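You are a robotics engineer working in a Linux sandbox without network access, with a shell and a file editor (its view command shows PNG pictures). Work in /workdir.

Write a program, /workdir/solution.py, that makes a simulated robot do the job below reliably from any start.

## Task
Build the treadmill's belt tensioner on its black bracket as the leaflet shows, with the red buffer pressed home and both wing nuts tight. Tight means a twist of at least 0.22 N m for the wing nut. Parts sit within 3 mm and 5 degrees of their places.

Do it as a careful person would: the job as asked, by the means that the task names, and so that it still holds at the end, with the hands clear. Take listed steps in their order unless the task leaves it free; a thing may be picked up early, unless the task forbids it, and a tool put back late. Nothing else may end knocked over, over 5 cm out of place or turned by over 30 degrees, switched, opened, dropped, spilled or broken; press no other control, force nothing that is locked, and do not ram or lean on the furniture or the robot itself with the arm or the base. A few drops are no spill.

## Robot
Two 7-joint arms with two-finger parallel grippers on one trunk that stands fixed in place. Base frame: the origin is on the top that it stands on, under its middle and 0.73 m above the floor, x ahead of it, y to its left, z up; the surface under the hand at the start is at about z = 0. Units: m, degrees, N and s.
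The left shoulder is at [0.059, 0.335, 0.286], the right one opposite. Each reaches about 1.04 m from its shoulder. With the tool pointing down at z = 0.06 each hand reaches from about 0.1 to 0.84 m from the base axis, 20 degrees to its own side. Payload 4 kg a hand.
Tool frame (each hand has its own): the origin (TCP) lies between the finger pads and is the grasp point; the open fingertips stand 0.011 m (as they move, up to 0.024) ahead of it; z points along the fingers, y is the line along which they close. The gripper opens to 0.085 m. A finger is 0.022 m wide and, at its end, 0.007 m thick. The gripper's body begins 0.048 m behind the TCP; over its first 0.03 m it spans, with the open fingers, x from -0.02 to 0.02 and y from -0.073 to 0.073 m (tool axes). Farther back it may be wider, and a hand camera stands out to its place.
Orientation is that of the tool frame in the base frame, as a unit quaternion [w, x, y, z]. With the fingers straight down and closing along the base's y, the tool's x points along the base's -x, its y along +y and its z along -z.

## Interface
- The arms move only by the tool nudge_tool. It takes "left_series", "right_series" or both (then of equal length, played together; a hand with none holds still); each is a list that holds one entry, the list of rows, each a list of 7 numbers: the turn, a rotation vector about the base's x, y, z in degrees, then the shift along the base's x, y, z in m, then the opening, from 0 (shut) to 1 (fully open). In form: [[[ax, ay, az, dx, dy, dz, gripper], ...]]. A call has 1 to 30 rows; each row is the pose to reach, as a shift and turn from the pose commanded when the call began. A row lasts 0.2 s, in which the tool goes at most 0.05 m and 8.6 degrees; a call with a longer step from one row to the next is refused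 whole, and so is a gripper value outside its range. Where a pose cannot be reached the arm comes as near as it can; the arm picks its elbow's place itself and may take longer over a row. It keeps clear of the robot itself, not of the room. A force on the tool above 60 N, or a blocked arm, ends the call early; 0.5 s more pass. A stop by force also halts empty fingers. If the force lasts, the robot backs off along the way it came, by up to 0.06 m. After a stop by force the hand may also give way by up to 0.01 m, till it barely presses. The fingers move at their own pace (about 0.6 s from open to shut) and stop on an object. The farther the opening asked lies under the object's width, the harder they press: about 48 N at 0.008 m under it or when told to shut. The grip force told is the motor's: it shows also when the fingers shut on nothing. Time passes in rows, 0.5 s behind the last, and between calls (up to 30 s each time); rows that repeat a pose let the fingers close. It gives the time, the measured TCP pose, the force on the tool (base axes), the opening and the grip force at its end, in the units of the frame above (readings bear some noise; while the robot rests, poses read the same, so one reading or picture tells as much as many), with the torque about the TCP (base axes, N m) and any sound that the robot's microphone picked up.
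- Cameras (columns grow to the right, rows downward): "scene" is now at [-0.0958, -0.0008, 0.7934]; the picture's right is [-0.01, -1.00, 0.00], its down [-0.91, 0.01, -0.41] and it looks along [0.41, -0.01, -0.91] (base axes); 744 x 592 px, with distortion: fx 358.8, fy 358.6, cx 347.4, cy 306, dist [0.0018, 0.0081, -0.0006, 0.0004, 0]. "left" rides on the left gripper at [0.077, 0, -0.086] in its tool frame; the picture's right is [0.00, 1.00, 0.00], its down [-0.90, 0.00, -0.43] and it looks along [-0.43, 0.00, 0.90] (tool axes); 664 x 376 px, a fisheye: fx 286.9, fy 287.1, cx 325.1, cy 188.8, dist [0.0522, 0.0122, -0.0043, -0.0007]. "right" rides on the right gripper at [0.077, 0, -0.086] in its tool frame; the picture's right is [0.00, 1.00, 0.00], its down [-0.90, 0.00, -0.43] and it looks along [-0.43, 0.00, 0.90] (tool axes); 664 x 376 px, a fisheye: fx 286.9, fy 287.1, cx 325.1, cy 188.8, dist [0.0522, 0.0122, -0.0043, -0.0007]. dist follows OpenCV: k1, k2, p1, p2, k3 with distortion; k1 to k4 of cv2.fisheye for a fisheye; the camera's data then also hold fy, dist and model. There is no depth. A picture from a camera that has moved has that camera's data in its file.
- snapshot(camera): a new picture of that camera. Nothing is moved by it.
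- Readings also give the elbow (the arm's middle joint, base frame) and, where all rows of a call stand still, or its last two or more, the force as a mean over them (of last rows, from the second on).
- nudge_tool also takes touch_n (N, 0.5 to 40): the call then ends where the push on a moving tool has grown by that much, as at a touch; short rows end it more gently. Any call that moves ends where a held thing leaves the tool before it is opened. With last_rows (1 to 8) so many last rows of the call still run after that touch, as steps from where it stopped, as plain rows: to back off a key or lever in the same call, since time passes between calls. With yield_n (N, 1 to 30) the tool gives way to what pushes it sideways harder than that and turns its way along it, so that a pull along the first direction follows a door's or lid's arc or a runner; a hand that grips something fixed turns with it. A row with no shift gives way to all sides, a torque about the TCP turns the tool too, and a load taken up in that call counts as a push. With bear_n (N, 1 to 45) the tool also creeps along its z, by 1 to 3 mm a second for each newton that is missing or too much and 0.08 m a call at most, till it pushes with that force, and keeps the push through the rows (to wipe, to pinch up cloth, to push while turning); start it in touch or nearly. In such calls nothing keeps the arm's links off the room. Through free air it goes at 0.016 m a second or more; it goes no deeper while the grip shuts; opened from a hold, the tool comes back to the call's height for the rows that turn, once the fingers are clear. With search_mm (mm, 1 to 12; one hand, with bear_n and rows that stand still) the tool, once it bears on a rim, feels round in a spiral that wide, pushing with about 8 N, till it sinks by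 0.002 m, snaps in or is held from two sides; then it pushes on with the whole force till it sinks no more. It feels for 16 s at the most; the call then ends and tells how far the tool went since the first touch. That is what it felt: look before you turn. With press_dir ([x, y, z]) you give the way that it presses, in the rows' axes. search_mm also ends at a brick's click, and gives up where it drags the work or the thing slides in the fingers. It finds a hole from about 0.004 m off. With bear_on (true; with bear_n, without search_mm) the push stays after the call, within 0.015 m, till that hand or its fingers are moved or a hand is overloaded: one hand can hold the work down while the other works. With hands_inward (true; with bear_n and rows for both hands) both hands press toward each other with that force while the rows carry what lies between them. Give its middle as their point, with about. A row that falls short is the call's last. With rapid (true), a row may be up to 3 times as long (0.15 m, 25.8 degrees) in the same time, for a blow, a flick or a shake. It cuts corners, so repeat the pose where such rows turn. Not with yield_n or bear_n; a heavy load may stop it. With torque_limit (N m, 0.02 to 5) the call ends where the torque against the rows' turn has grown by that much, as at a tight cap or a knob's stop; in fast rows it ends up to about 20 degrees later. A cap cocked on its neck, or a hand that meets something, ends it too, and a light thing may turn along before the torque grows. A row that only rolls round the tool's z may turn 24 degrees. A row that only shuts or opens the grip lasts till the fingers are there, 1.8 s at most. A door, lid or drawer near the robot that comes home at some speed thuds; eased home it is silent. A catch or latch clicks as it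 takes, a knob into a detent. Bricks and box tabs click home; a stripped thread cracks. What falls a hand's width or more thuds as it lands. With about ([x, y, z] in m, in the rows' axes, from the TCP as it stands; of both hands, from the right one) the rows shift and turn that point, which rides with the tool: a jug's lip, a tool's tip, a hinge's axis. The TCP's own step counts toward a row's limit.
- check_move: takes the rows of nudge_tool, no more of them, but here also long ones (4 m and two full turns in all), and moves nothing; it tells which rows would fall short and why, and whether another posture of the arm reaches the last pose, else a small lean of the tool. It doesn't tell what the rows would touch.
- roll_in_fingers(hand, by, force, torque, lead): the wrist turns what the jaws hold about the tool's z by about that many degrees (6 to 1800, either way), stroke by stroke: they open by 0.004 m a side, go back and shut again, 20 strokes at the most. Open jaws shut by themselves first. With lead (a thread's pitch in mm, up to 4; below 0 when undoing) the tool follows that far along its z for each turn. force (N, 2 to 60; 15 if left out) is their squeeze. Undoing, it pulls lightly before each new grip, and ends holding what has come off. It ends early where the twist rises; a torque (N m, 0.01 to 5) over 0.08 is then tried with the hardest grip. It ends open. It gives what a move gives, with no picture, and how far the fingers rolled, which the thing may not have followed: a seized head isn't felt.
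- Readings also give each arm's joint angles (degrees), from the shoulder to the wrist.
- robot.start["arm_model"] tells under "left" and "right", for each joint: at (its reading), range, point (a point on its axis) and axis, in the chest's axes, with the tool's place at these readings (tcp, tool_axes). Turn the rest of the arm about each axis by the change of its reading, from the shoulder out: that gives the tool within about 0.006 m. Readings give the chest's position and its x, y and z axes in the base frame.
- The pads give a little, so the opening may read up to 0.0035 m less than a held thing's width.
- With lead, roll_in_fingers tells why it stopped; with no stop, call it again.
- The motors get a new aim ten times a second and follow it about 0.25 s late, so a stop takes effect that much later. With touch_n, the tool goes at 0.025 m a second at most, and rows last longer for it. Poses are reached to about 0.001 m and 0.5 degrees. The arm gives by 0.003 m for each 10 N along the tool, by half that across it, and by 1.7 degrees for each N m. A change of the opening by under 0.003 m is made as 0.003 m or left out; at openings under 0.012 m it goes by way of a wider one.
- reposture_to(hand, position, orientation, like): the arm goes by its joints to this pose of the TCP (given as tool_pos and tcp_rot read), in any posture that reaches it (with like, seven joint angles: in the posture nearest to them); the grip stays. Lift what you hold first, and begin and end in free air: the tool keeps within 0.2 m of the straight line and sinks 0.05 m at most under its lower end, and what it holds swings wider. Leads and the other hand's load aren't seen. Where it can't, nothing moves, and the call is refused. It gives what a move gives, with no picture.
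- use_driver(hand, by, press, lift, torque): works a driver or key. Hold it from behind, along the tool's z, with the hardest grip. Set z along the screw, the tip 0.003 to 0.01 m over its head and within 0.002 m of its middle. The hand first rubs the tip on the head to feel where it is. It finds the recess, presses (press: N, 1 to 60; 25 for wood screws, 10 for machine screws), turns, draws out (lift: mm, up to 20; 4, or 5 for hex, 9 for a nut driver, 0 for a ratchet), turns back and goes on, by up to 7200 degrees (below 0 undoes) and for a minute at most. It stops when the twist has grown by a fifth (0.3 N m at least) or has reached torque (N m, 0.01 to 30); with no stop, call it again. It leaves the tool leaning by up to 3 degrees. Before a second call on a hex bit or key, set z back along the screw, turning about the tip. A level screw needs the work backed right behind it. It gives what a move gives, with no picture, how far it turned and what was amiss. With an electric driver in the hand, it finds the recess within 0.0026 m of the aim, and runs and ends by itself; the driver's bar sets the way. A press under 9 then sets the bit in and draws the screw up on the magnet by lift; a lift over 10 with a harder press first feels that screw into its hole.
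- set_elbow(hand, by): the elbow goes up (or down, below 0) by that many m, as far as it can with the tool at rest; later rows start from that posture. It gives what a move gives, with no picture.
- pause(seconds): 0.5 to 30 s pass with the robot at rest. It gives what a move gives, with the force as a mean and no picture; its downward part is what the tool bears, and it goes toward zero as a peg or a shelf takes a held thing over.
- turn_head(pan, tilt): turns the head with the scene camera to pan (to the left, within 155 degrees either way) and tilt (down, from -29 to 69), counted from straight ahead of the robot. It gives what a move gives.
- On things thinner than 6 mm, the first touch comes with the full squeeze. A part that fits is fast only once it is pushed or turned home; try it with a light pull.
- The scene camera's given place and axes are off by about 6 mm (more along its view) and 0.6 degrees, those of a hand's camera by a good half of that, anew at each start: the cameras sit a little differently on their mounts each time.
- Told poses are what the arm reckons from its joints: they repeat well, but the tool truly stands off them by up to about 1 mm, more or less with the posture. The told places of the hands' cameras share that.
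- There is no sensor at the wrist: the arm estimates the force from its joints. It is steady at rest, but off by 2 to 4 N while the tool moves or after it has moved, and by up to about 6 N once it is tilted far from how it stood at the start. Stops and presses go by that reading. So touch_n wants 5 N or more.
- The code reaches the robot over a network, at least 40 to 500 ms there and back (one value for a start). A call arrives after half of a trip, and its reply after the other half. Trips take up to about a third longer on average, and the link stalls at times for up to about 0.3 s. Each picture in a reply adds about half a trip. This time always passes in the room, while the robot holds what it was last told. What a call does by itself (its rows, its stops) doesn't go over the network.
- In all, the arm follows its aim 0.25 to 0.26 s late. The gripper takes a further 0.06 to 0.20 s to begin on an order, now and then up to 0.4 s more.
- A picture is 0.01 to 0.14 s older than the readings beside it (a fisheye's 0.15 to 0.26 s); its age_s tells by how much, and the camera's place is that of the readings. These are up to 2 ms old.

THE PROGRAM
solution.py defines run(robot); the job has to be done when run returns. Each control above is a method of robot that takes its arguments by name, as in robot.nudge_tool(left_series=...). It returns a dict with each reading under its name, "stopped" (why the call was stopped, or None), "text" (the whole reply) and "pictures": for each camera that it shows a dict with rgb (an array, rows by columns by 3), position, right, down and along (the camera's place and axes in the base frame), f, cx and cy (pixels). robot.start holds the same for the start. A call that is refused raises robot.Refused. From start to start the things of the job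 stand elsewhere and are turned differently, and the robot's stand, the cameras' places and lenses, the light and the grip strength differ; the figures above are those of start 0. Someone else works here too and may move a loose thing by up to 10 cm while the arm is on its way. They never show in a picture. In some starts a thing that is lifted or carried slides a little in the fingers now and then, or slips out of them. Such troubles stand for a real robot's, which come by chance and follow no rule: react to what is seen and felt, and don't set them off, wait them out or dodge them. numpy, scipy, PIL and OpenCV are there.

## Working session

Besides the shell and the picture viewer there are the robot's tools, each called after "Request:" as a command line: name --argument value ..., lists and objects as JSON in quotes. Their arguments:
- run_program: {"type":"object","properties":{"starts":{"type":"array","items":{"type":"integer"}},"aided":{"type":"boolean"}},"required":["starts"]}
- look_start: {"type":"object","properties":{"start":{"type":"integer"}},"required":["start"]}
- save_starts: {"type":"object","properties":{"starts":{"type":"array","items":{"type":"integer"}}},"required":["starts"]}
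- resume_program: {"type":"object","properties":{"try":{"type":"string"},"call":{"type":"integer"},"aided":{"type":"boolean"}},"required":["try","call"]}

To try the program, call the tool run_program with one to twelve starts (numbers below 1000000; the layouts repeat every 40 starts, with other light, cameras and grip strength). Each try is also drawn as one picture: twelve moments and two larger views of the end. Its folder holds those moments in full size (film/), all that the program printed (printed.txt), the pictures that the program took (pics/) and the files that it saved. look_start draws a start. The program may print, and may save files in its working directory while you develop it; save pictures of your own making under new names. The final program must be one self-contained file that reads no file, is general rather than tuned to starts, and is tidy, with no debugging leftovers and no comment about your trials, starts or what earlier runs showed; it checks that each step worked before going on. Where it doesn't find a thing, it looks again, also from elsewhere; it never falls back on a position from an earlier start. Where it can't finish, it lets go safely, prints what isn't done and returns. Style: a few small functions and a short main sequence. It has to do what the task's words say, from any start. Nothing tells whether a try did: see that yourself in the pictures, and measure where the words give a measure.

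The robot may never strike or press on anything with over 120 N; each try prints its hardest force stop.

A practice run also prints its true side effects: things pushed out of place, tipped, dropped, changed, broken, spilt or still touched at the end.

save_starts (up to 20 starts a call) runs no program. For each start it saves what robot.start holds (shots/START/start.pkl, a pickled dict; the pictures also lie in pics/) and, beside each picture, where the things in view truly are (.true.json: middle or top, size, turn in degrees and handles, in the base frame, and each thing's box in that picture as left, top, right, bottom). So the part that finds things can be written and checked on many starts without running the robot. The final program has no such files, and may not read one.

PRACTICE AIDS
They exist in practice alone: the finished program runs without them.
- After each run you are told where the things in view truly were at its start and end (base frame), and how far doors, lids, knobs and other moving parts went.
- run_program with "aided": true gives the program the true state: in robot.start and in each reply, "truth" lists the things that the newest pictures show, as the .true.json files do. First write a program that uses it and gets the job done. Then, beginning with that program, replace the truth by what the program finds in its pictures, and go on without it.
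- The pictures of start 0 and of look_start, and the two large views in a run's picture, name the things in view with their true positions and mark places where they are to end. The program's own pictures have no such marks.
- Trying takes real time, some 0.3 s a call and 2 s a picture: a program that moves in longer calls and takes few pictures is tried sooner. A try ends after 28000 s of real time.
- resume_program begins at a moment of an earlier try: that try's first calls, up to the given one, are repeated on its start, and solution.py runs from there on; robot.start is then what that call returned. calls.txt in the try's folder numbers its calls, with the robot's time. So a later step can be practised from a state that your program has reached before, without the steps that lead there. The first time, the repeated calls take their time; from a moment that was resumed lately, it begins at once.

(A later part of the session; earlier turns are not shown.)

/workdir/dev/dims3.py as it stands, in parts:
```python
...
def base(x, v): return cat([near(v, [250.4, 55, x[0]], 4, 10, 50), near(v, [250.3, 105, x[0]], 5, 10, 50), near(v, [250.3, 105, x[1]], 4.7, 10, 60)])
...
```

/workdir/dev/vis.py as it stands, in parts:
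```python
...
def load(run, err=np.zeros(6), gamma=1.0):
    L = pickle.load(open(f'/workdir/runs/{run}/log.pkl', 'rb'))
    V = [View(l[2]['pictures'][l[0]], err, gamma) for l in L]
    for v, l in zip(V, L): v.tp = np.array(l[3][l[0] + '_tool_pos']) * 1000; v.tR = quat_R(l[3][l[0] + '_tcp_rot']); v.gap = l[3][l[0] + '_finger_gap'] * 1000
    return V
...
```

View /tmp/a.png

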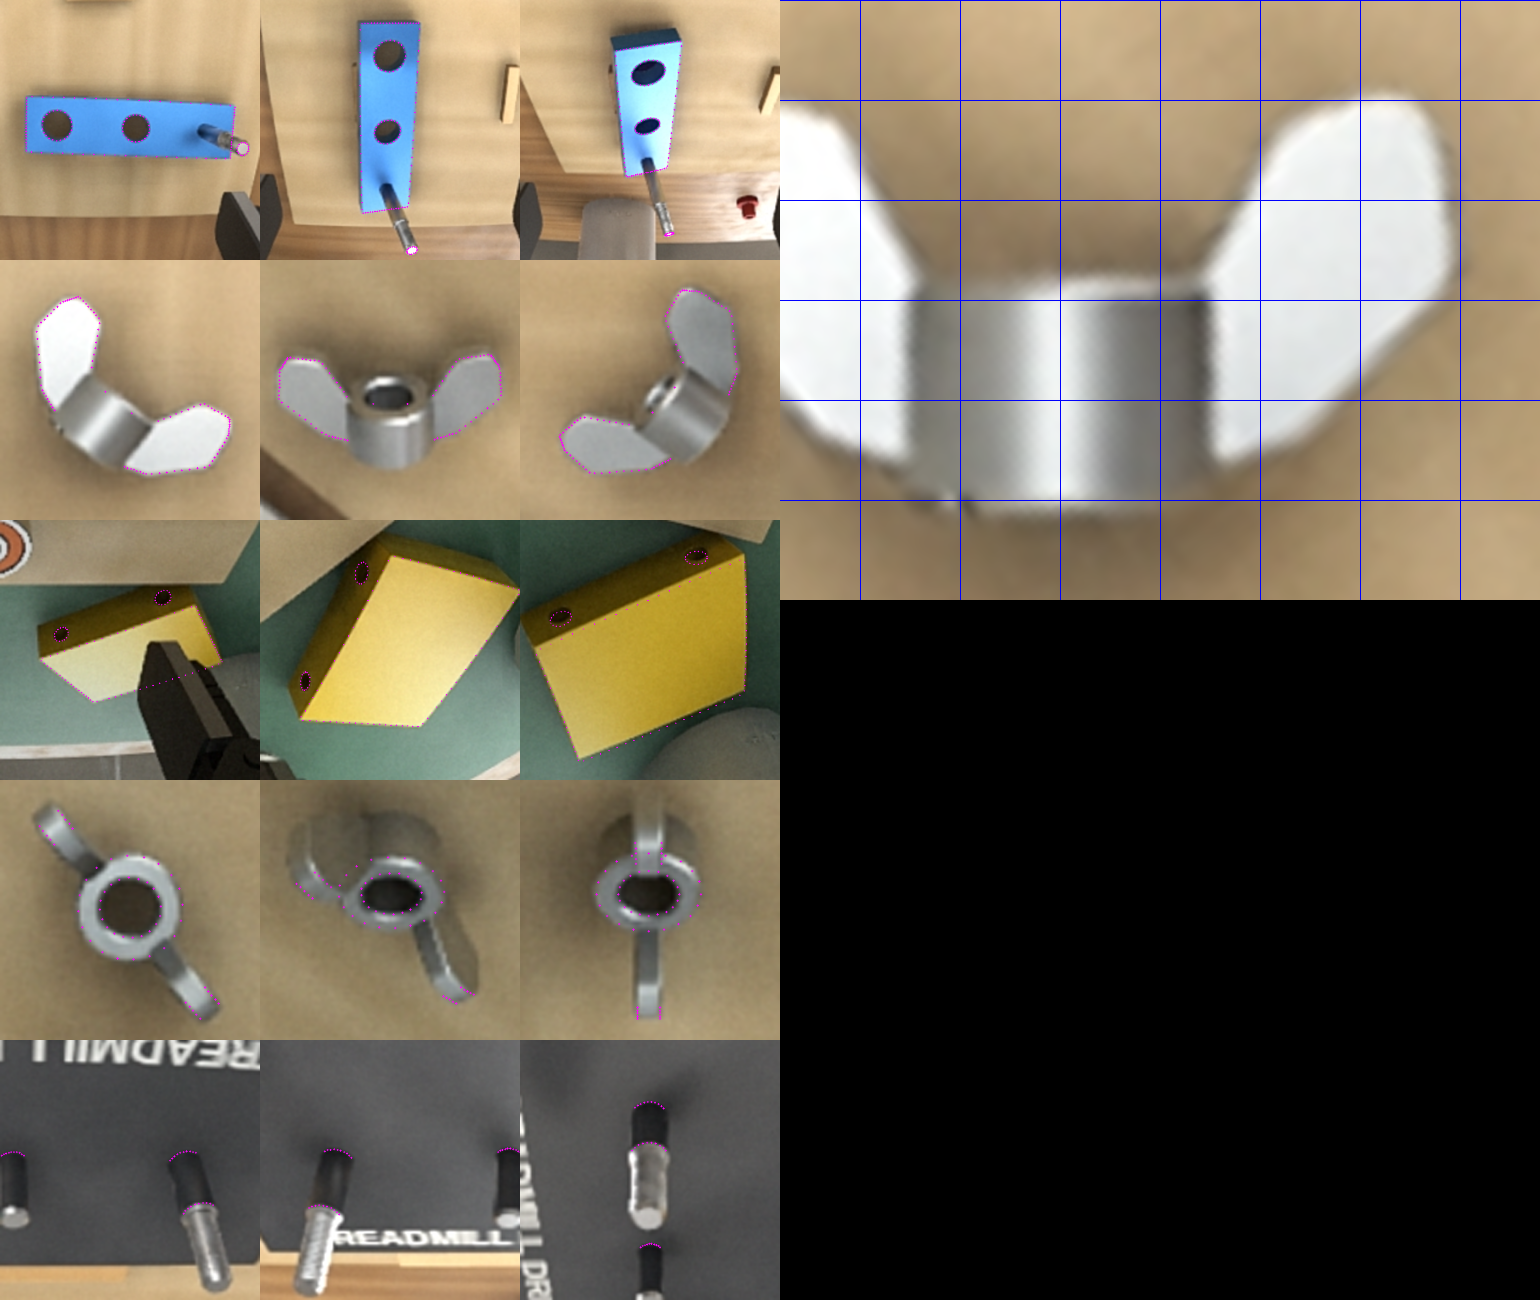

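```bash
cd /workdir
mkdir -p src; cat > src/a_geom.py <<'EOF'
"""Builds the treadmill's belt tensioner on its bracket, in the order of the leaflet.

Lengths are in mm and angles in degrees; a pose is a 4 x 4 matrix in the base frame. Parts are found by
fitting their shapes to the pictures of the hand cameras.
"""
from itertools import product

import cv2
import numpy as np
from scipy import ndimage
from scipy.spatial.transform import Rotation


class Trouble(Exception):
    """A step did not work out."""


# ------------------------------------------------------------------------------------------------ poses

def pose(shift=(0, 0, 0), turn=(0, 0, 0)):
    """The pose made of a shift and a rotation vector."""
    T = np.eye(4)
    T[:3, :3], T[:3, 3] = cv2.Rodrigues(np.radians(np.array(turn, float)))[0], shift
    return T


def rot_x(angle):
    return pose(turn=(angle, 0, 0))


def rot_y(angle):
    return pose(turn=(0, angle, 0))


def rot_z(angle):
    return pose(turn=(0, 0, angle))


def lifted(T, height):
    return pose((0, 0, height)) @ T


def placed(T, position):
    """The pose turned like T that stands at the given position."""
    T = T.copy()
    T[:3, 3] = position
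    return T


def apply(T, points):
    return np.asarray(points, float) @ T[:3, :3].T + T[:3, 3]


def unit(v):
    return v / (np.linalg.norm(v, axis=-1, keepdims=True) + 1e-9)


def angle_between(a, b):
    return np.degrees(np.arccos(np.clip((unit(a) * unit(b)).sum(-1), -1, 1)))


def turn_of(R):
    return Rotation.from_matrix(R[:3, :3]).as_rotvec(degrees=True)


def heading(v):
    return np.degrees(np.arctan2(v[1], v[0]))


def wrap(angle):
    return (angle + 180) % 360 - 180


def swing(a, b):
    """The shortest rotation vector that takes direction a to direction b."""
    return unit(np.cross(a, b)) * angle_between(a, b)


inv = np.linalg.inv
UP = np.array([0.0, 0.0, 1.0])
DOWN = rot_y(180)

EOF
cat > dev/t_motion.py <<'EOF'
import pickle
np.set_printoptions(suppress=True, precision=2, linewidth=150)
class H:
    def __init__(s, robot, n):
        s.robot, s.name = robot, n; s.g = 85; s.read(robot.start)
    def read(s, r):
        w, x, y, z = r[s.name + '_tcp_rot']; s.pose = np.eye(4); s.pose[:3, :3] = Rotation.from_quat([x, y, z, w]).as_matrix(); s.pose[:3, 3] = np.array(r[s.name + '_tool_pos']) * 1000
        s.force = np.array(r[s.name + '_contact_force']); s.r = r
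    def move(s, T, step=45, hold=0, gap=None, **kw):
        s.g = s.g if gap is None else gap
        d = T[:3, 3] - s.pose[:3, 3]; t = turn_of(T @ inv(s.pose)); n = int(max(np.linalg.norm(d) / step, np.linalg.norm(t) / 8.4)) + 1
        rows = [[*map(float, t * k / n), *map(float, d * k / n / 1000), s.g / 85] for k in list(range(1, n + 1)) + [n] * hold]
        s.read(s.robot.nudge_tool(**{s.name + '_series': [rows]}, **kw)); return s.r['stopped']
    def err(s, T): return np.r_[s.pose[:3, 3] - T[:3, 3], turn_of(s.pose @ inv(T))]
    def wait(s, t=0.5): s.read(s.robot.pause(seconds=t))
def run(robot):
    h = H(robot, 'left')
    T = pose((340, 0, 100)) @ rot_z(100) @ DOWN
    h.move(lifted(T, 100))
    for hold in (0, 2, 4):
        h.move(pose((40, 60, 60)) @ T); h.move(T, hold=hold); e = h.err(T); h.wait(); e2 = h.err(T); h.wait(1); print('hold', hold, e, e2[:3], h.err(T)[:3])
    for k in range(3):
        h.move(pose((40, -60, 60)) @ T); h.move(T, hold=2); print('big', h.err(T))
        for j in range(3):
            h.move(T, hold=1); print('  corr', h.err(T), h.force)
        h.move(lifted(T, -3), step=1, hold=1); print('  down3', h.err(lifted(T, -3)), h.force)
        h.move(lifted(T, -20), step=4, hold=1); print('  down20', h.err(lifted(T, -20)), h.force)
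    for gap, tn, st in ((85, 8, 1), (85, 8, 2), (72, 8, 1), (55, 8, 1), (40, 8, 1), (25, 8, 1), (16, 8, 1), (16, 6, 1), (16, 8, .5), (16, 8, 4)):
        z = 9 + 11 + np.sqrt(57.1 ** 2 - (gap / 2 - 4.9) ** 2) - 43
        h.move(placed(T, (340, 0, z + 6)), gap=gap, hold=3); f0 = h.force; t0 = h.r['clock']
        s = h.move(placed(T, (340, 0, z - 4)), step=st, touch_n=tn); p = h.pose[:3, 3].copy(); f = h.force; t1 = h.r['clock']; h.wait()
        print(gap, tn, st, 'exp %.1f' % z, bool(s), p, f0, f, h.pose[:3, 3], h.force, 't %.1f' % (t1 - t0))
    for n in (3, 6, 15):
        h.move(placed(T, (340, 0, z + 3)), hold=2); t0 = h.r['clock']
        h.move(h.pose, hold=7, bear_n=n); print('bear', n, h.pose[:3, 3], h.force, h.r['clock'] - t0, h.r['text'][:h.r['text'].find('clock')], [k for k in h.r if not k.startswith(('left_', 'right_', 'chest'))])
        h.wait(); print('   ', h.pose[:3, 3], h.force)
    h.move(T)
EOF
cat src/a_geom.py dev/t_motion.py > solution.py
```

```text
(no output)
```

Request:
run_program --starts '[0,40]'

```text
start 0: the program ran to its end; ended at 116 s after 74 calls; force stops 0; side effects: none; picture: runs/006_start0/film.png
truly, at the start (base frame, m): pivot bush middle [0.118, -0.052, 0.011], turned 95.0 degrees; swing arm middle [0.28, 0.28, 0.049], turned 178.0 degrees; thick washer middle [0.38, 0.2, 0.019], turned -90.0 degrees; axle spacer middle [0.126, 0.046, 0.006], turned -29.0 degrees; ball bearing middle [0.22, -0.17, 0.022], turned -90.0 degrees; idler pulley middle [0.3, -0.12, 0.023], turned -90.0 degrees; ball bearing middle [0.385, -0.17, 0.022], turned -90.0 degrees; thick washer middle [0.38, -0.095, 0.019], turned -90.0 degrees; belt guide middle [0.341, -0.321, 0.031], turned 66.0 degrees; stop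 buffer middle [0.096, 0.175, 0.012], turned 145.0 degrees; wing nut middle [0.458, 0.134, 0.017], turned -39.0 degrees; wing nut middle [0.447, -0.165, 0.017], turned 4.0 degrees; tensioner leaflet middle [0.6, 0.25, 0.133], turned -90.0 degrees; peg tin middle [0.61, -0.16, 0.02], turned -90.0 degrees; peg middle [0.59, -0.25, 0.008], turned -6.0 degrees; tensioner parts board middle [0.335, 0.05, 0.011], turned -90.0 degrees
truly, at the end (base frame, m): pivot bush middle [0.118, -0.052, 0.011], turned 95.0 degrees; swing arm middle [0.28, 0.28, 0.049], turned 178.0 degrees; thick washer middle [0.38, 0.2, 0.019], turned -90.0 degrees; axle spacer middle [0.126, 0.046, 0.006], turned -29.0 degrees; ball bearing middle [0.22, -0.17, 0.022], turned -90.0 degrees; idler pulley middle [0.3, -0.12, 0.023], turned -90.0 degrees; ball bearing middle [0.385, -0.17, 0.022], turned -90.0 degrees; thick washer middle [0.38, -0.095, 0.019], turned -90.0 degrees; belt guide middle [0.341, -0.321, 0.031], turned 66.0 degrees; stop buffer middle [0.096, 0.175, 0.012], turned 145.0 degrees; wing nut middle [0.456, 0.135, 0.017], turned -39.0 degrees; wing nut middle [0.445, -0.166, 0.017], turned 4.0 degrees; tensioner parts board middle [0.335, 0.05, 0.011], turned -90.0 degrees; tensioner bracket middle [0.25, 0.05, 0.035], turned -90.0 degrees; peg tin middle [0.61, -0.16, 0.02], turned -90.0 degrees; tensioner leaflet middle [0.6, 0.25, 0.133], turned -90.0 degrees
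]
big [-0.4   0.1  -0.7   0.06  0.25  0.3 ]
  corr [-0.2   0.2   0.6   0.09 -0.07 -0.18] [-0.6  0.  -0.3]
  corr [-0.2  -0.7  -0.6   0.09 -0.07 -0.18] [-0.8  0.9 -0.3]
  corr [ 0.    0.3   0.5   0.09 -0.07  0.39] [ 0.5  0.3 -0.6]
  down3 [ 0.    0.   -0.6   0.16  0.01 -0.1 ] [-0.1  0.7  0.3]
  down20 [ 0.4   0.4   0.1  -0.25  0.06 -0.02] [-0.8  0.1  0.6]
big [ 0.3   0.4  -0.4   0.09 -0.07 -0.02]
  corr [ 0.3   0.3  -0.5   0.09 -0.07 -0.02] [ 0.2 -0.1 -0.3]
  corr [-0.7  -0.8   1.    0.09 -0.07 -0.02] [ 0.4  1.1 -0.8]
  corr [ 0.2   0.3  -0.4   0.12  0.5   0.39] [ 1.3 -0.7 -0.3]
  down3 [-0.1   0.4   0.3   0.09 -0.07 -0.18] [-0.1  0.8  0.5]
  down20 [ 0.2  -0.3  -0.5  -0.32 -0.03 -0.02] [0.5 0.2 0. ]
85 8 1 exp 20.0 True [339.3  -0.2  27.2] [ 0.6 -0.8  3.3] [-0.2  0.7  2.9] [340.1   0.   27.5] [0.5 0.5 0.3] t 1.8
85 8 2 exp 20.0 True [339.7  -0.1  27.3] [0.5 1.2 3.5] [0.1 0.6 0.7] [339.6   0.   27.6] [0.  0.9 2.5] t 1.5
72 8 1 exp 24.9 True [339.7   0.   32.3] [-0.8  1.3  4.8] [-0.7  0.4  2.9] [340.    0.   32.4] [-1.3 -0.2  2.8] t 1.9
55 8 1 exp 29.4 True [339.9   0.   34.6] [0.1 1.5 0.2] [0.2 0.8 0.2] [338.8   0.5  35.1] [0.4 0.9 1.4] t 1.8
40 8 1 exp 32.1 True [340.2  -0.1  31.4] [0.2 0.6 0.4] [-1.6  1.4  1. ] [340.5  -0.3  31.4] [-0.9  1.   0.5] t 2.9
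25 8 1 exp 33.6 True [340.2   0.2  32.9] [ 0.7 -0.6 -0.8] [0.  0.3 0.8] [340.2   0.2  32.9] [0.1 0.  0.3] t 3.1
16 8 1 exp 34.0 True [339.1  -0.7  33.1] [ 0.  -0.2  0. ] [-1.2  1.3  2.1] [339.4  -0.6  33.1] [-0.8  1.2  1.5] t 2.9
16 6 1 exp 34.0 True [340.3   0.7  33.1] [-0.1  0.2 -0.6] [ 0.  -0.2  1.3] [340.4   0.8  33.1] [ 0.  -0.2  1.2] t 3.0
16 8 0.5 exp 34.0 False [340.4  -0.4  33. ] [0.5 0.2 0.1] [-1.6 -0.5  7.1] [340.4  -0.4  33. ] [-1.6 -0.5  7.1] t 4.9
16 8 4 exp 34.0 True [339.4   0.6  33.2] [-0.8 -0.1 -0.9] [-0.7  0.5  1.1] [339.4   0.5  33.2] [-0.7  0.7  0.8] t 1.4
bear 3 [340.5  -0.3  33.2] [-0.7  0.5  2.7] 2.299999999999997  ['stopped', 'text', 'clock', "left joints allow a turn about the tool's z of", 'head pan, tilt', 'pictures']
    [340.5  -0.3  33.2] [-0.7  0.5  2.7]
bear 6 [339.7  -0.2  33. ] [-0.6 -0.2  5.1] 2.3000000000000114  ['stopped', 'text', 'clock', "left joints allow a turn about the tool's z of", 'head pan, tilt', 'pictures']
    [339.7  -0.2  33. ] [-0.6 -0.2  4.9]
bear 15 [340.8  -0.4  33.1] [-1.5  2.2 15.1] 2.299999999999997  ['stopped', 'text', 'clock', "left joints allow a turn about the tool's z of", 'head pan, tilt', 'pictures']
    [340.8  -0.4  33.1] [-1.5  2.3 15.1]

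start 40: the program ran to its end; ended at 106 s after 74 calls; force stops 0; side effects: none; picture: runs/006_start40/film.png
truly, at the start (base frame, m): pivot bush middle [0.118, -0.052, 0.011], turned 95.0 degrees; swing arm middle [0.28, 0.28, 0.049], turned 178.0 degrees; thick washer middle [0.38, 0.2, 0.019], turned -90.0 degrees; axle spacer middle [0.126, 0.046, 0.006], turned -29.0 degrees; ball bearing middle [0.22, -0.17, 0.022], turned -90.0 degrees; idler pulley middle [0.3, -0.12, 0.023], turned -90.0 degrees; ball bearing middle [0.385, -0.17, 0.022], turned -90.0 degrees; thick washer middle [0.38, -0.095, 0.019], turned -90.0 degrees; belt guide middle [0.341, -0.321, 0.031], turned 66.0 degrees; stop buffer middle [0.096, 0.175, 0.012], turned 145.0 degrees; wing nut middle [0.458, 0.134, 0.017], turned -39.0 degrees; wing nut middle [0.447, -0.165, 0.017], turned 4.0 degrees; tensioner leaflet middle [0.6, 0.25, 0.133], turned -90.0 degrees; tensioner parts board middle [0.335, 0.05, 0.011], turned -90.0 degrees; tensioner bracket middle [0.25, 0.05, 0.035], turned -90.0 degrees; peg middle [0.59, -0.25, 0.008], turned -6.0 degrees
truly, at the end (base frame, m): pivot bush middle [0.118, -0.052, 0.011], turned 95.0 degrees; swing arm middle [0.28, 0.28, 0.049], turned 178.0 degrees; thick washer middle [0.38, 0.2, 0.019], turned -90.0 degrees; axle spacer middle [0.126, 0.046, 0.006], turned -29.0 degrees; ball bearing middle [0.22, -0.17, 0.022], turned -90.0 degrees; idler pulley middle [0.3, -0.12, 0.023], turned -90.0 degrees; ball bearing middle [0.385, -0.17, 0.022], turned -90.0 degrees; thick washer middle [0.38, -0.095, 0.019], turned -90.0 degrees; belt guide middle [0.341, -0.321, 0.031], turned 66.0 degrees; stop buffer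 middle [0.096, 0.175, 0.012], turned 145.0 degrees; wing nut middle [0.456, 0.135, 0.017], turned -39.0 degrees; wing nut middle [0.445, -0.166, 0.017], turned 4.0 degrees; tensioner parts board middle [0.335, 0.05, 0.011], turned -90.0 degrees; tensioner bracket middle [0.25, 0.05, 0.035], turned -90.0 degrees; peg tin middle [0.61, -0.16, 0.02], turned -90.0 degrees; tensioner leaflet middle [0.6, 0.25, 0.133], turned -90.0 degrees
 -0.3   0.1  -0.24  0.3 ]
  corr [-0.1   0.2  -0.6  -0.06 -0.25 -0.18] [ 0.8  1.3 -2.5]
  corr [ 0.1   0.2   0.2  -0.03  0.32 -0.1 ] [ 0.6  0.1 -1.3]
  corr [-0.2   0.3   0.1  -0.07 -0.09 -0.02] [ 0.3 -0.3 -1. ]
  down3 [-0.2  -0.2  -0.1  -0.07 -0.09 -0.02] [ 0.2  0.8 -0.3]
  down20 [ 0.3  -0.6   0.3  -0.07 -0.09 -0.02] [ 1.2  0.4 -1.3]
big [-0.3  -0.1  -0.8  -0.22 -0.26 -0.02]
  corr [-0.1  -0.3   0.3  -0.03  0.32 -0.18] [-0.6 -0.1 -1.3]
  corr [-0.3   0.2  -0.1  -0.24 -0.1  -0.02] [-0.3 -1.2 -1.6]
  corr [ 0.8  -0.3  -0.4   0.35 -0.29 -0.02] [ 0.1 -0.2 -0.9]
  down3 [-0.3   0.2   0.5  -0.03  0.32 -0.1 ] [ 1.  -0.5 -1. ]
  down20 [-0.3  -0.1  -0.1  -0.07 -0.09  0.39] [ 0.3 -0.6  1.6]
85 8 1 exp 20.0 True [339.2   0.   26.7] [0.6 1.5 3.2] [0.4 1.3 1.9] [339.7   0.7  27.4] [-0.8  2.2  2.6] t 1.8
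85 8 2 exp 20.0 True [339.4   0.3  27.1] [-1.2  2.4  4.2] [-1.   1.7  0.6] [339.8  -0.6  27.4] [-2.1  2.9  2.3] t 1.2
72 8 1 exp 24.9 True [340.1  -1.5  32.3] [-3.2  1.4  4. ] [-0.6  2.1  0.4] [341.2  -1.7  32.6] [ 0.5  0.6 -0.7] t 2.0
55 8 1 exp 29.4 True [339.4   0.6  34.5] [0.6 1.4 0.6] [-0.3  0.4  0.1] [339.5   0.6  34.5] [-0.4  0.4 -0.3] t 1.7
40 8 1 exp 32.1 True [340.2  -0.4  31.4] [-1.5  0.   0.5] [ 0.6 -0.2  2.4] [340.2  -0.5  31.5] [ 0.6 -0.2  2.1] t 2.8
25 8 1 exp 33.6 True [340.2  -0.   32.7] [ 0.5  0.  -2.3] [ 1.6 -0.4  0. ] [340.3  -0.2  32.7] [ 1.6 -0.2  0. ] t 2.7
16 8 1 exp 34.0 True [340.3   0.1  33.3] [ 2.3  1.2 -3.8] [2.5 0.3 0.2] [340.4  -0.   33.3] [ 2.7  0.1 -0.1] t 2.5
16 6 1 exp 34.0 True [340.1  -0.1  32.7] [ 1.8  1.3 -2.6] [ 0.5 -0.9 -0.7] [340.2  -0.2  32.7] [ 0.6 -1.  -1. ] t 2.3
16 8 0.5 exp 34.0 True [339.8   0.3  33.1] [-0.5  0.9 -2.8] [-0.1  0.   1.1] [339.8   0.1  33.1] [ 0.  -0.2  1.1] t 4.1
16 8 4 exp 34.0 True [340.6   0.2  32.9] [-1.  -1.9 -2.2] [-0.6 -0.6 -0.1] [340.5   0.3  32.9] [-0.6 -0.6 -0.6] t 1.4
bear 3 [340.1  -0.2  33.1] [-0.6  0.7  3. ] 2.200000000000003  ['stopped', 'text', 'clock', "left joints allow a turn about the tool's z of", 'head pan, tilt', 'pictures']
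    [340.1  -0.2  33.1] [-0.6  0.7  3. ]
bear 6 [340.3  -0.1  32.8] [0.4 1.8 6.8] 2.0999999999999943  ['stopped', 'text', 'clock', "left joints allow a turn about the tool's z of", 'head pan, tilt', 'pictures']
    [340.3  -0.1  32.8] [0.4 1.8 6.7]
bear 15 [339.5  -0.4  32.8] [-2.   2.2 16.2] 2.1000000000000085  ['stopped', 'text', 'clock', "left joints allow a turn about the tool's z of", 'head pan, tilt', 'pictures']
    [339.5  -0.4  32.8] [-2.   2.2 16.1]
```

```bash
cd /workdir; cat runs/$(ls runs | tail -1)/printed.txt | cut -c1-330
```

```text
hold 0 [-0.6  -0.2   0.5   0.32  0.03 -0.02] [-0.8 -0.2  0.5] [-0.7 -0.2  0.5]
hold 2 [ 0.4  -0.7  -0.3   0.26 -0.22 -0.02] [ 0.6 -0.7  0. ] [ 0.5 -0.7 -0.1]
hold 4 [ 0.3  -0.6  -0.7   0.07  0.09 -0.02] [ 0.3 -0.6 -0.7] [ 0.3 -0.6 -0.7]
big [ 0.6   0.3   0.4  -0.15 -0.18 -0.02]
  corr [-0.6   0.4   0.5  -0.07 -0.09 -0.02] [3.6 0.1 0.4]
  corr [ 0.5  -0.2  -0.9   0.15  0.18  0.39] [ 3.2 -0.1 -0.4]
  corr [ 0.1   0.2   0.4   0.15  0.18 -0.1 ] [ 1.6  0.2 -0.5]
  down3 [-0.1  -0.5   0.    0.12 -0.4  -0.1 ] [ 1.7 -0.6 -0.1]
  down20 [ 0.1   0.3  -0.2   0.15  0.18 -0.1 ] [1.1 1.4 2.1]
big [-0.1  -0.3  -0.3   0.1  -0.24  0.3 ]
  corr [-0.1   0.2  -0.6  -0.06 -0.25 -0.18] [ 0.8  1.3 -2.5]
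  corr [ 0.1   0.2   0.2  -0.03  0.32 -0.1 ] [ 0.6  0.1 -1.3]
  corr [-0.2   0.3   0.1  -0.07 -0.09 -0.02] [ 0.3 -0.3 -1. ]
  down3 [-0.2  -0.2  -0.1  -0.07 -0.09 -0.02] [ 0.2  0.8 -0.3]
  down20 [ 0.3  -0.6   0.3  -0.07 -0.09 -0.02] [ 1.2  0.4 -1.3]
big [-0.3  -0.1  -0.8  -0.22 -0.26 -0.02]
  corr [-0.1  -0.3   0.3  -0.03  0.32 -0.18] [-0.6 -0.1 -1.3]
  corr [-0.3   0.2  -0.1  -0.24 -0.1  -0.02] [-0.3 -1.2 -1.6]
  corr [ 0.8  -0.3  -0.4   0.35 -0.29 -0.02] [ 0.1 -0.2 -0.9]
  down3 [-0.3   0.2   0.5  -0.03  0.32 -0.1 ] [ 1.  -0.5 -1. ]
  down20 [-0.3  -0.1  -0.1  -0.07 -0.09  0.39] [ 0.3 -0.6  1.6]
85 8 1 exp 20.0 True [339.2   0.   26.7] [0.6 1.5 3.2] [0.4 1.3 1.9] [339.7   0.7  27.4] [-0.8  2.2  2.6] t 1.8
85 8 2 exp 20.0 True [339.4   0.3  27.1] [-1.2  2.4  4.2] [-1.   1.7  0.6] [339.8  -0.6  27.4] [-2.1  2.9  2.3] t 1.2
72 8 1 exp 24.9 True [340.1  -1.5  32.3] [-3.2  1.4  4. ] [-0.6  2.1  0.4] [341.2  -1.7  32.6] [ 0.5  0.6 -0.7] t 2.0
55 8 1 exp 29.4 True [339.4   0.6  34.5] [0.6 1.4 0.6] [-0.3  0.4  0.1] [339.5   0.6  34.5] [-0.4  0.4 -0.3] t 1.7
40 8 1 exp 32.1 True [340.2  -0.4  31.4] [-1.5  0.   0.5] [ 0.6 -0.2  2.4] [340.2  -0.5  31.5] [ 0.6 -0.2  2.1] t 2.8
25 8 1 exp 33.6 True [340.2  -0.   32.7] [ 0.5  0.  -2.3] [ 1.6 -0.4  0. ] [340.3  -0.2  32.7] [ 1.6 -0.2  0. ] t 2.7
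16 8 1 exp 34.0 True [340.3   0.1  33.3] [ 2.3  1.2 -3.8] [2.5 0.3 0.2] [340.4  -0.   33.3] [ 2.7  0.1 -0.1] t 2.5
16 6 1 exp 34.0 True [340.1  -0.1  32.7] [ 1.8  1.3 -2.6] [ 0.5 -0.9 -0.7] [340.2  -0.2  32.7] [ 0.6 -1.  -1. ] t 2.3
16 8 0.5 exp 34.0 True [339.8   0.3  33.1] [-0.5  0.9 -2.8] [-0.1  0.   1.1] [339.8   0.1  33.1] [ 0.  -0.2  1.1] t 4.1
16 8 4 exp 34.0 True [340.6   0.2  32.9] [-1.  -1.9 -2.2] [-0.6 -0.6 -0.1] [340.5   0.3  32.9] [-0.6 -0.6 -0.6] t 1.4
bear 3 [340.1  -0.2  33.1] [-0.6  0.7  3. ] 2.200000000000003  ['stopped', 'text', 'clock', "left joints allow a turn about the tool's z of", 'head pan, tilt', 'pictures']
    [340.1  -0.2  33.1] [-0.6  0.7  3. ]
bear 6 [340.3  -0.1  32.8] [0.4 1.8 6.8] 2.0999999999999943  ['stopped', 'text', 'clock', "left joints allow a turn about the tool's z of", 'head pan, tilt', 'pictures']
    [340.3  -0.1  32.8] [0.4 1.8 6.7]
bear 15 [339.5  -0.4  32.8] [-2.   2.2 16.2] 2.1000000000000085  ['stopped', 'text', 'clock', "left joints allow a turn about the tool's z of", 'head pan, tilt', 'pictures']
    [339.5  -0.4  32.8] [-2.   2.2 16.1]
```

```bash
cd /workdir
cat > src/b_shapes.py <<'EOF'
# ----------------------------------------------------------------------------------------------- shapes

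def line(a, b, spacing):
    """Points along a straight edge, and their tangents."""
    count = max(2, int(np.linalg.norm(np.subtract(b, a)) / spacing))
    along = np.subtract(b, a, dtype=float)
    return a + (np.arange(count)[:, None] + 0.5) / count * along, np.tile(unit(along), (count, 1))


def circle(radius, z, spacing):
    angles = np.linspace(0, 2 * np.pi, max(12, int(2 * np.pi * radius / spacing)), endpoint=False)
    c, s = np.cos(angles), np.sin(angles)
    return np.c_[radius * c, radius * s, z + 0 * c], np.c_[-s, c, 0 * c]


def joined(edges, frame=np.eye(4)):
    points, tangents = (np.vstack(part) for part in zip(*edges))
    return apply(frame, points), tangents @ frame[:3, :3].T


class Cylinder:
    def __init__(self, radius, z0, z1, x=0, y=0):
        self.radius, self.z0, self.z1, self.frame = radius, z0, z1, pose((x, y, 0))
        self.corners = joined([circle(radius, z, radius / 4) for z in (z0, z1)], self.frame)[0]

    def distance(self, points):
        p = points - self.frame[:3, 3]
        return np.maximum(np.hypot(p[..., 0], p[..., 1]) - self.radius,
                          np.maximum(self.z0 - p[..., 2], p[..., 2] - self.z1))

    def edges(self, eye, spacing):
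        """Both rims, and the two lines that bound the mantle as seen from the eye."""
        edges = [circle(self.radius, z, spacing) for z in (self.z0, self.z1)]
        x, y, _ = eye - self.frame[:3, 3]
        if np.hypot(x, y) > self.radius:
            for side in (-1, 1):
                angle = np.arctan2(y, x) + side * np.arccos(self.radius / np.hypot(x, y))
                foot = self.radius * np.array([np.cos(angle), np.sin(angle), 0])
                edges.append(line(foot + self.z0 * UP, foot + self.z1 * UP, spacing))
        return joined(edges, self.frame)


class Prism:
    """A convex outline, given counterclockwise, drawn out from z0 to z1 of a frame."""

    def __init__(self, outline, z0, z1, frame=np.eye(4)):
        self.low, self.high = (apply(frame, [(x, y, z) for x, y in outline]) for z in (z0, z1))
        self.corners = np.vstack([self.low, self.high])
        up = frame[:3, 2]
        self.normals = np.vstack([unit(np.cross(np.roll(self.low, -1, 0) - self.low, up)), -up, up])
        self.offsets = (self.normals * np.vstack([self.low, self.low[0], self.high[0]])).sum(1)

    def distance(self, points):
        return (points @ self.normals.T - self.offsets).max(-1)

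    def edges(self, eye, spacing):
        ends = [*zip(self.low, np.roll(self.low, -1, 0)), *zip(self.high, np.roll(self.high, -1, 0))]
        if len(self.low) == 4:
            ends += zip(self.low, self.high)
        return joined([line(a, b, spacing) for a, b in ends])


def box(x0, x1, y0, y1, z0, z1, frame=np.eye(4)):
    return Prism([(x0, y0), (x1, y0), (x1, y1), (x0, y1)], z0, z1, frame)


class Shape:
    """Solids less their bores; marks are circles (radius, z) that show on the surface."""

    def __init__(self, solids, bores=(), marks=(), spacing=1.5):
        self.solids, self.bores, self.marks, self.spacing = solids, bores, marks, spacing
        self.corners = np.vstack([solid.corners for solid in solids])
        self.middle = (self.corners.min(0) + self.corners.max(0)) / 2
        self.radius = np.linalg.norm(self.corners - self.middle, axis=1).max()

    def distance(self, points):
        distance = np.min([solid.distance(points) for solid in self.solids], 0)
        return np.max([distance] + [-bore.distance(points) for bore in self.bores], 0)

    def hides(self, points, eye):
        """Which of the points cannot be seen from the eye."""
        steps = np.geomspace(1, 2 * self.radius, 28)[:, None, None]
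        return self.distance(points + steps * unit(eye - points)).min(0) < -0.15

    def edges(self, eye):
        """The points of the edges that can be seen from the eye, and their tangents."""
        points, tangents = joined([solid.edges(eye, self.spacing) for solid in (*self.solids, *self.bores)]
                                  + [circle(radius, z, self.spacing) for radius, z in self.marks])
        keep = np.abs(self.distance(points)) < 0.3
        keep[keep] = ~self.hides(points[keep], eye)
        return points[keep], tangents[keep]

EOF
cat > src/d_view.py <<'EOF'
# --------------------------------------------------------------------------------------------- pictures

MOUNT = pose((76.8, 0, -85.6), (0, -25.48, 0)) @ rot_z(90)


def fingertip(gap):
    """How far the fingertips stand ahead of the TCP."""
    return np.sqrt(57.1 ** 2 - (gap / 2 - 4.9) ** 2) - 32.7


class View:
    """A picture of a hand's fisheye camera, with the pose and the opening of that hand."""

    def __init__(self, picture, gap, mount=MOUNT):
        told = pose(np.multiply(picture["position"], 1000))
        told[:3, :3] = Rotation.from_matrix(np.c_[picture["right"], picture["down"], picture["along"]]).as_matrix()
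        self.tool, self.gap = told @ inv(MOUNT), gap
        self.camera = self.tool @ mount
        self.rgb = picture["rgb"].astype(np.float32) / 255
        self.focal = np.array([picture["f"], picture["fy"]])
        self.centre = np.array([picture["cx"], picture["cy"]])
        self.bend = np.r_[picture["dist"][::-1], 1]

    @property
    def eye(self):
        return self.camera[:3, 3]

    def project(self, points):
        p = (points - self.eye) @ self.camera[:3, :3]
        off = np.hypot(p[..., 0], p[..., 1]) + 1e-9
        angle = np.minimum(np.arctan2(off, p[..., 2]), 1.5)
        return p[..., :2] * (angle * np.polyval(self.bend, angle ** 2) / off)[..., None] * self.focal + self.centre

EOF
cat > src/f_hand.py <<'EOF'
# ------------------------------------------------------------------------------------------------ hands

OPEN = 85.3
UPPER_ARM, FOREARM, WRIST = 421.0, 314.0, 309.5


def between(a, b, share):
    return placed(pose(turn=share * turn_of(b @ inv(a))) @ a, a[:3, 3] + share * (b[:3, 3] - a[:3, 3]))


def lean_and_yaw(tool):
    lean = swing(-UP, tool[:3, 2])
    return lean, heading(-(pose(turn=-lean) @ tool)[:2, 0])


class Hand:
    """One arm with its gripper and camera. It keeps track of the pose that was commanded last."""

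    def __init__(self, robot, name):
        self.robot, self.name = robot, name
        self.side = 1 if name == "left" else -1
        self.shoulder = 1000 * np.add(robot.start["chest position"], robot.start["arm_model"][name]["point"][1])
        self.mount, self.opening = MOUNT, OPEN
        self.read(robot.start)
        self.aim, self.readings = self.pose, 1

    def read(self, reply):
        w, x, y, z = reply[self.name + "_tcp_rot"]
        self.pose = pose(np.multiply(reply[self.name + "_tool_pos"], 1000),
                         Rotation.from_quat([x, y, z, w]).as_rotvec(degrees=True))
        self.force = np.array(reply[self.name + "_contact_force"])
        self.torque = np.array(reply[self.name + "_wrist_torque"])
        self.gap = 1000 * reply[self.name + "_finger_gap"]
        self.joints = np.array(reply[self.name + "_joint angles"])
        self.reply = reply

    def series(self, poses):
        """The rows for a run of poses, counted from the aim."""
        rows, last = [], np.zeros(3)
        for T in poses:
            turn = turn_of(T @ inv(self.aim))
            last = turn - 360 * unit(turn) if np.linalg.norm(turn - last) > 180 else turn
            rows.append(np.r_[last, (T - self.aim)[:3, 3] / 1000, self.opening / OPEN].tolist())
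        return {self.name + "_series": [rows]}

    def play(self, poses, **options):
        """Goes through the poses, a row each. Tells why it stopped short, if it did."""
        for first in range(0, len(poses), 30):
            part = poses[first:first + 30]
            self.read(self.robot.nudge_tool(**self.series(part), **options))
            astray = np.linalg.norm((self.pose - part[-1])[:3, 3]) > 3
            if self.reply["stopped"] or astray or "bear_n" in options:
                self.aim, self.readings = self.pose, 0
            else:
                self.readings += 1
                self.aim = between(part[-1], self.pose, 1 / min(self.readings, 12))
            if self.reply["stopped"]:
                return self.reply["stopped"]
        return None

    def move(self, *goals, step=48, rest=0, opening=None, **options):
        """Goes straight from goal to goal, by at most a step in each row, and rests there for some rows."""
        self.opening = self.opening if opening is None else float(np.clip(opening, 0, OPEN))
        poses = []
        for a, b in zip((self.aim, *goals), goals):
            count = 1 + int(max(np.linalg.norm((b - a)[:3, 3]) / step, np.linalg.norm(turn_of(b @ inv(a))) / 8.4))
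            poses += [between(a, b, (k + 1) / count) for k in range(count)]
        return self.play(poses + poses[-1:] * rest, **options)

    def look(self):
        return View(self.robot.snapshot(camera=self.name)["pictures"][self.name], self.gap, self.mount)

    def posture(self, tools):
        """With the elbow up: the wrist's distance from the shoulder, its bend and its roll."""
        ahead, outward = tools[..., :3, 2], tools[..., :3, 0]
        span = tools[..., :3, 3] - WRIST * ahead - self.shoulder
        length = np.linalg.norm(span, axis=-1, keepdims=True)
        along = unit(span)
        to_elbow = (UPPER_ARM ** 2 - FOREARM ** 2 + length ** 2) / (2 * length)
        rise = np.sqrt(np.maximum(UPPER_ARM ** 2 - to_elbow ** 2, 0))
        forearm = unit(span - to_elbow * along - rise * unit(UP - along * along[..., 2:]))
        roll = np.arctan2((np.cross(forearm, outward) * ahead).sum(-1), (forearm * outward).sum(-1))
        return length[..., 0], angle_between(forearm, ahead), np.degrees(roll)

    def route(self, start, goal, height, spin=0):
        """Poses that lead up to a height, round the arm's own foot and down to the goal."""
        ends = [lifted(T, max(0, height - T[2, 3])) for T in (start, goal)]
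        (lean0, yaw0), (lean1, yaw1) = (lean_and_yaw(T) for T in ends)
        wrists = [apply(T, (0, 0, -WRIST)) - self.shoulder for T in ends]
        roll0, roll1 = self.posture(np.array(ends))[2]
        expected = wrap(heading(wrists[1]) - heading(wrists[0])) - (roll1 - roll0)
        yaw = expected + wrap(yaw1 - yaw0 - expected) + spin
        nearest = min(280, *(np.hypot(*wrist[:2]) for wrist in wrists))
        poses = [ends[0]]
        for share in np.linspace(0, 1, 7)[1:-1]:
            T = pose(turn=lean0 + share * (lean1 - lean0)) @ rot_z(yaw0 + share * yaw) @ DOWN
            wrist = wrists[0] + share * (wrists[1] - wrists[0])
            wrist[:2] *= max(1, nearest / np.hypot(*wrist[:2]))
            x, y, _ = self.shoulder + wrist + WRIST * T[:3, 2]
            poses.append(placed(T, (x, y, ends[0][2, 3] + share * (ends[1][2, 3] - ends[0][2, 3]))))
        return poses + [ends[1], goal]

    def can_follow(self, poses):
        return "short" not in self.robot.check_move(**self.series(poses))["text"]

EOF
cat > dev/t_survey.py <<'EOF'
import pickle
def run(robot):
    log = []
    for name in ('left', 'right'):
        h = Hand(robot, name)
        for x, y in ((350, 110), (190, 110), (200, 430), (350, 400)):
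            T = pose((x, h.side * y, 290)) @ rot_z(180) @ DOWN
            r = h.route(h.aim, T, 200)
            if not h.can_follow(r): print(name, x, y, robot.check_move(**h.series(r))['text'][:200])
            h.move(*r, rest=2)
            p = robot.snapshot(camera=name)['pictures'][name]; log.append((name, p, h.gap))
            if np.linalg.norm((h.pose - T)[:3, 3]) > 2: print('off', name, x, y)
        T = pose((80, h.side * 640, 350)) @ rot_z(180 + 60 * h.side) @ DOWN
        h.move(*h.route(h.aim, T, 200))
    pickle.dump(log, open('survey.pkl', 'wb'))
EOF
cat > dev/build.sh <<'EOF'
#!/bin/bash
cd /workdir
python3 - "$@" <<'PY'
import sys, glob
parts = [open(f).read().strip('\n') for f in sorted(glob.glob('src/*.py'))]
core = '\n\n\n'.join(parts) + '\n'
open('dev/core.py', 'w').write(core)
open('solution.py', 'w').write(core + ''.join('\n\n' + open(f'dev/{t}.py').read() for t in sys.argv[1:]))
PY
python3 -m py_compile solution.py && wc -l solution.py
EOF
chmod +x dev/build.sh; dev/build.sh t_survey
```

```text
331 solution.py
```

Request:
run_program --starts '[14,23,39]'

```text
start 14: the program ran to its end; ended at 44 s after 26 calls; force stops 0; side effects: none; picture: runs/007_start14/film.png
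truly, at the start (base frame, m): pivot bush middle [0.178, 0.223, 0.017], turned -159.0 degrees; swing arm middle [0.31, 0.155, 0.054], turned -170.0 degrees; thick washer middle [0.38, 0.05, 0.019], turned -90.0 degrees; axle spacer middle [0.163, -0.017, 0.008], turned 91.0 degrees; ball bearing middle [0.22, -0.32, 0.022], turned -90.0 degrees; idler pulley middle [0.292, -0.3, 0.023], turned 135.0 degrees; ball bearing middle [0.385, -0.32, 0.022], turned -90.0 degrees; thick washer middle [0.38, -0.245, 0.019], turned -90.0 degrees; belt guide middle [0.208, -0.451, 0.009], turned -121.0 degrees; stop buffer middle [0.155, 0.063, 0.012], turned 51.0 degrees; wing nut middle [0.325, -0.076, 0.017], turned 70.0 degrees; wing nut middle [0.447, -0.316, 0.017], turned -127.0 degrees; tensioner leaflet middle [0.6, 0.1, 0.133], turned -90.0 degrees; tensioner parts board middle [0.335, -0.1, 0.011], turned -90.0 degrees; peg tin middle [0.61, -0.31, 0.02], turned -90.0 degrees; peg middle [0.59, -0.4, 0.008], turned -6.0 degrees
truly, at the end (base frame, m): pivot bush middle [0.178, 0.223, 0.017], turned -159.0 degrees; swing arm middle [0.31, 0.155, 0.054], turned -170.0 degrees; thick washer middle [0.38, 0.05, 0.019], turned -90.0 degrees; axle spacer middle [0.163, -0.017, 0.008], turned 91.0 degrees; ball bearing middle [0.22, -0.32, 0.022], turned -90.0 degrees; idler pulley middle [0.292, -0.3, 0.023], turned 135.0 degrees; ball bearing middle [0.385, -0.32, 0.022], turned -90.0 degrees; thick washer middle [0.38, -0.245, 0.019], turned -90.0 degrees; belt guide middle [0.208, -0.451, 0.009], turned -121.0 degrees; stop buffer middle [0.155, 0.063, 0.012], turned 51.0 degrees; wing nut middle [0.325, -0.076, 0.017], turned 70.0 degrees; wing nut middle [0.447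, -0.316, 0.017], turned -127.0 degrees; serviette middle [0.09, -0.873, 0.017], its own corners [[0.093, -0.804, 0.003], [0.021, -0.86, 0.001], [0.07, -1.009, 0.001], [0.17, -0.87, 0.001]], 34% lying open

start 23: the program ran to its end; ended at 43 s after 26 calls; force stops 0; side effects: none; picture: runs/007_start23/film.png
truly, at the start (base frame, m): pivot bush middle [0.235, 0.49, 0.02], turned 92.0 degrees; swing arm middle [0.125, 0.474, 0.042], turned 26.0 degrees; thick washer middle [0.38, 0.4, 0.019], turned -90.0 degrees; axle spacer middle [0.17, 0.266, 0.01], turned -2.0 degrees; ball bearing middle [0.22, 0.03, 0.022], turned -90.0 degrees; idler pulley middle [0.1, 0.197, 0.014], turned -105.0 degrees; ball bearing middle [0.385, 0.03, 0.022], turned -90.0 degrees; thick washer middle [0.38, 0.105, 0.019], turned -90.0 degrees; belt guide middle [0.103, 0.035, 0.031], turned 9.0 degrees; stop buffer middle [0.291, 0.466, 0.021], turned 23.0 degrees; wing nut middle [0.344, 0.473, 0.017], turned 133.0 degrees; wing nut middle [0.459, 0.207, 0.017], turned -109.0 degrees; tensioner leaflet middle [0.6, 0.45, 0.133], turned -90.0 degrees; tensioner parts board middle [0.335, 0.25, 0.011], turned -90.0 degrees; tensioner bracket middle [0.25, 0.25, 0.035], turned -90.0 degrees; peg middle [0.59, -0.05, 0.008], turned -6.0 degrees
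truly, at the end (base frame, m): pivot bush middle [0.235, 0.49, 0.02], turned 92.0 degrees; swing arm middle [0.125, 0.474, 0.042], turned 26.0 degrees; thick washer middle [0.38, 0.4, 0.019], turned -90.0 degrees; axle spacer middle [0.17, 0.266, 0.01], turned -2.0 degrees; ball bearing middle [0.22, 0.03, 0.022], turned -90.0 degrees; ball bearing middle [0.385, 0.03, 0.022], turned -90.0 degrees; thick washer middle [0.38, 0.105, 0.019], turned -90.0 degrees; belt guide middle [0.103, 0.035, 0.031], turned 9.0 degrees; stop buffer middle [0.291, 0.466, 0.021], turned 23.0 degrees; wing nut middle [0.344, 0.473, 0.017], turned 133.0 degrees; wing nut middle [0.459, 0.207, 0.017], turned -109.0 degrees; serviette middle [0.09, -0.523, 0.017], its own corners [[0.093, -0.454, 0.003], [0.021, -0.51, 0.001], [0.07, -0.659, 0.001], [0.17, -0.52, 0.001]], 34% lying open
off left 350 110
off left 190 110

start 39: the program ran to its end; ended at 38 s after 26 calls; force stops 0; side effects: none; picture: runs/007_start39/film.png
truly, at the start (base frame, m): pivot bush middle [0.05, 0.072, 0.011], turned -17.0 degrees; swing arm middle [0.21, 0.185, 0.044], turned -91.0 degrees; thick washer middle [0.38, 0.0, 0.019], turned -90.0 degrees; axle spacer middle [0.161, -0.204, 0.006], turned -104.0 degrees; ball bearing middle [0.22, -0.37, 0.022], turned -90.0 degrees; idler pulley middle [0.3, -0.32, 0.023], turned -90.0 degrees; ball bearing middle [0.385, -0.37, 0.022], turned -90.0 degrees; thick washer middle [0.38, -0.295, 0.019], turned -90.0 degrees; belt guide middle [0.097, -0.456, 0.031], turned 151.0 degrees; stop buffer middle [0.167, -0.014, 0.012], turned -11.0 degrees; wing nut middle [0.35, -0.123, 0.017], turned -41.0 degrees; wing nut middle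 [0.446, -0.283, 0.017], turned -156.0 degrees; tensioner leaflet middle [0.6, 0.05, 0.133], turned -90.0 degrees; tensioner parts board middle [0.335, -0.15, 0.011], turned -90.0 degrees; peg middle [0.59, -0.45, 0.008], turned -6.0 degrees; peg middle [0.595, -0.505, 0.008], turned 5.0 degrees
truly, at the end (base frame, m): pivot bush middle [0.05, 0.072, 0.011], turned -17.0 degrees; swing arm middle [0.21, 0.185, 0.044], turned -91.0 degrees; thick washer middle [0.38, 0.0, 0.019], turned -90.0 degrees; axle spacer middle [0.161, -0.204, 0.006], turned -104.0 degrees; ball bearing middle [0.22, -0.37, 0.022], turned -90.0 degrees; idler pulley middle [0.3, -0.32, 0.023], turned -90.0 degrees; ball bearing middle [0.385, -0.37, 0.022], turned -90.0 degrees; thick washer middle [0.38, -0.295, 0.019], turned -90.0 degrees; belt guide middle [0.097, -0.456, 0.031], turned 151.0 degrees; stop buffer middle [0.167, -0.014, 0.012], turned -11.0 degrees; wing nut middle [0.35, -0.123, 0.017], turned -41.0 degrees; wing nut middle [0.446, -0.283, 0.017], turned -156.0 degrees; serviette middle [0.09, -0.923, 0.017], its own corners [[0.093, -0.854, 0.003], [0.021, -0.91, 0.001], [0.07, -1.059, 0.001], [0.17, -0.92, 0.001]], 34% lying open
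```

```bash
cd /workdir; python3 -c "
import cv2, pickle, numpy as np
ims=[]
for s in (14,23,39):
    L=pickle.load(open(f'runs/007_start{s}/survey.pkl','rb'))
    ims+=[cv2.resize(l[1]['rgb'][:,:,::-1],None,fx=.6,fy=.6,interpolation=cv2.INTER_AREA) for l in L]
cv2.imwrite('/tmp/a.png', np.vstack([np.hstack(ims[k:k+4]) for k in range(0,24,4)]))
"
```

```text
(no output)
```

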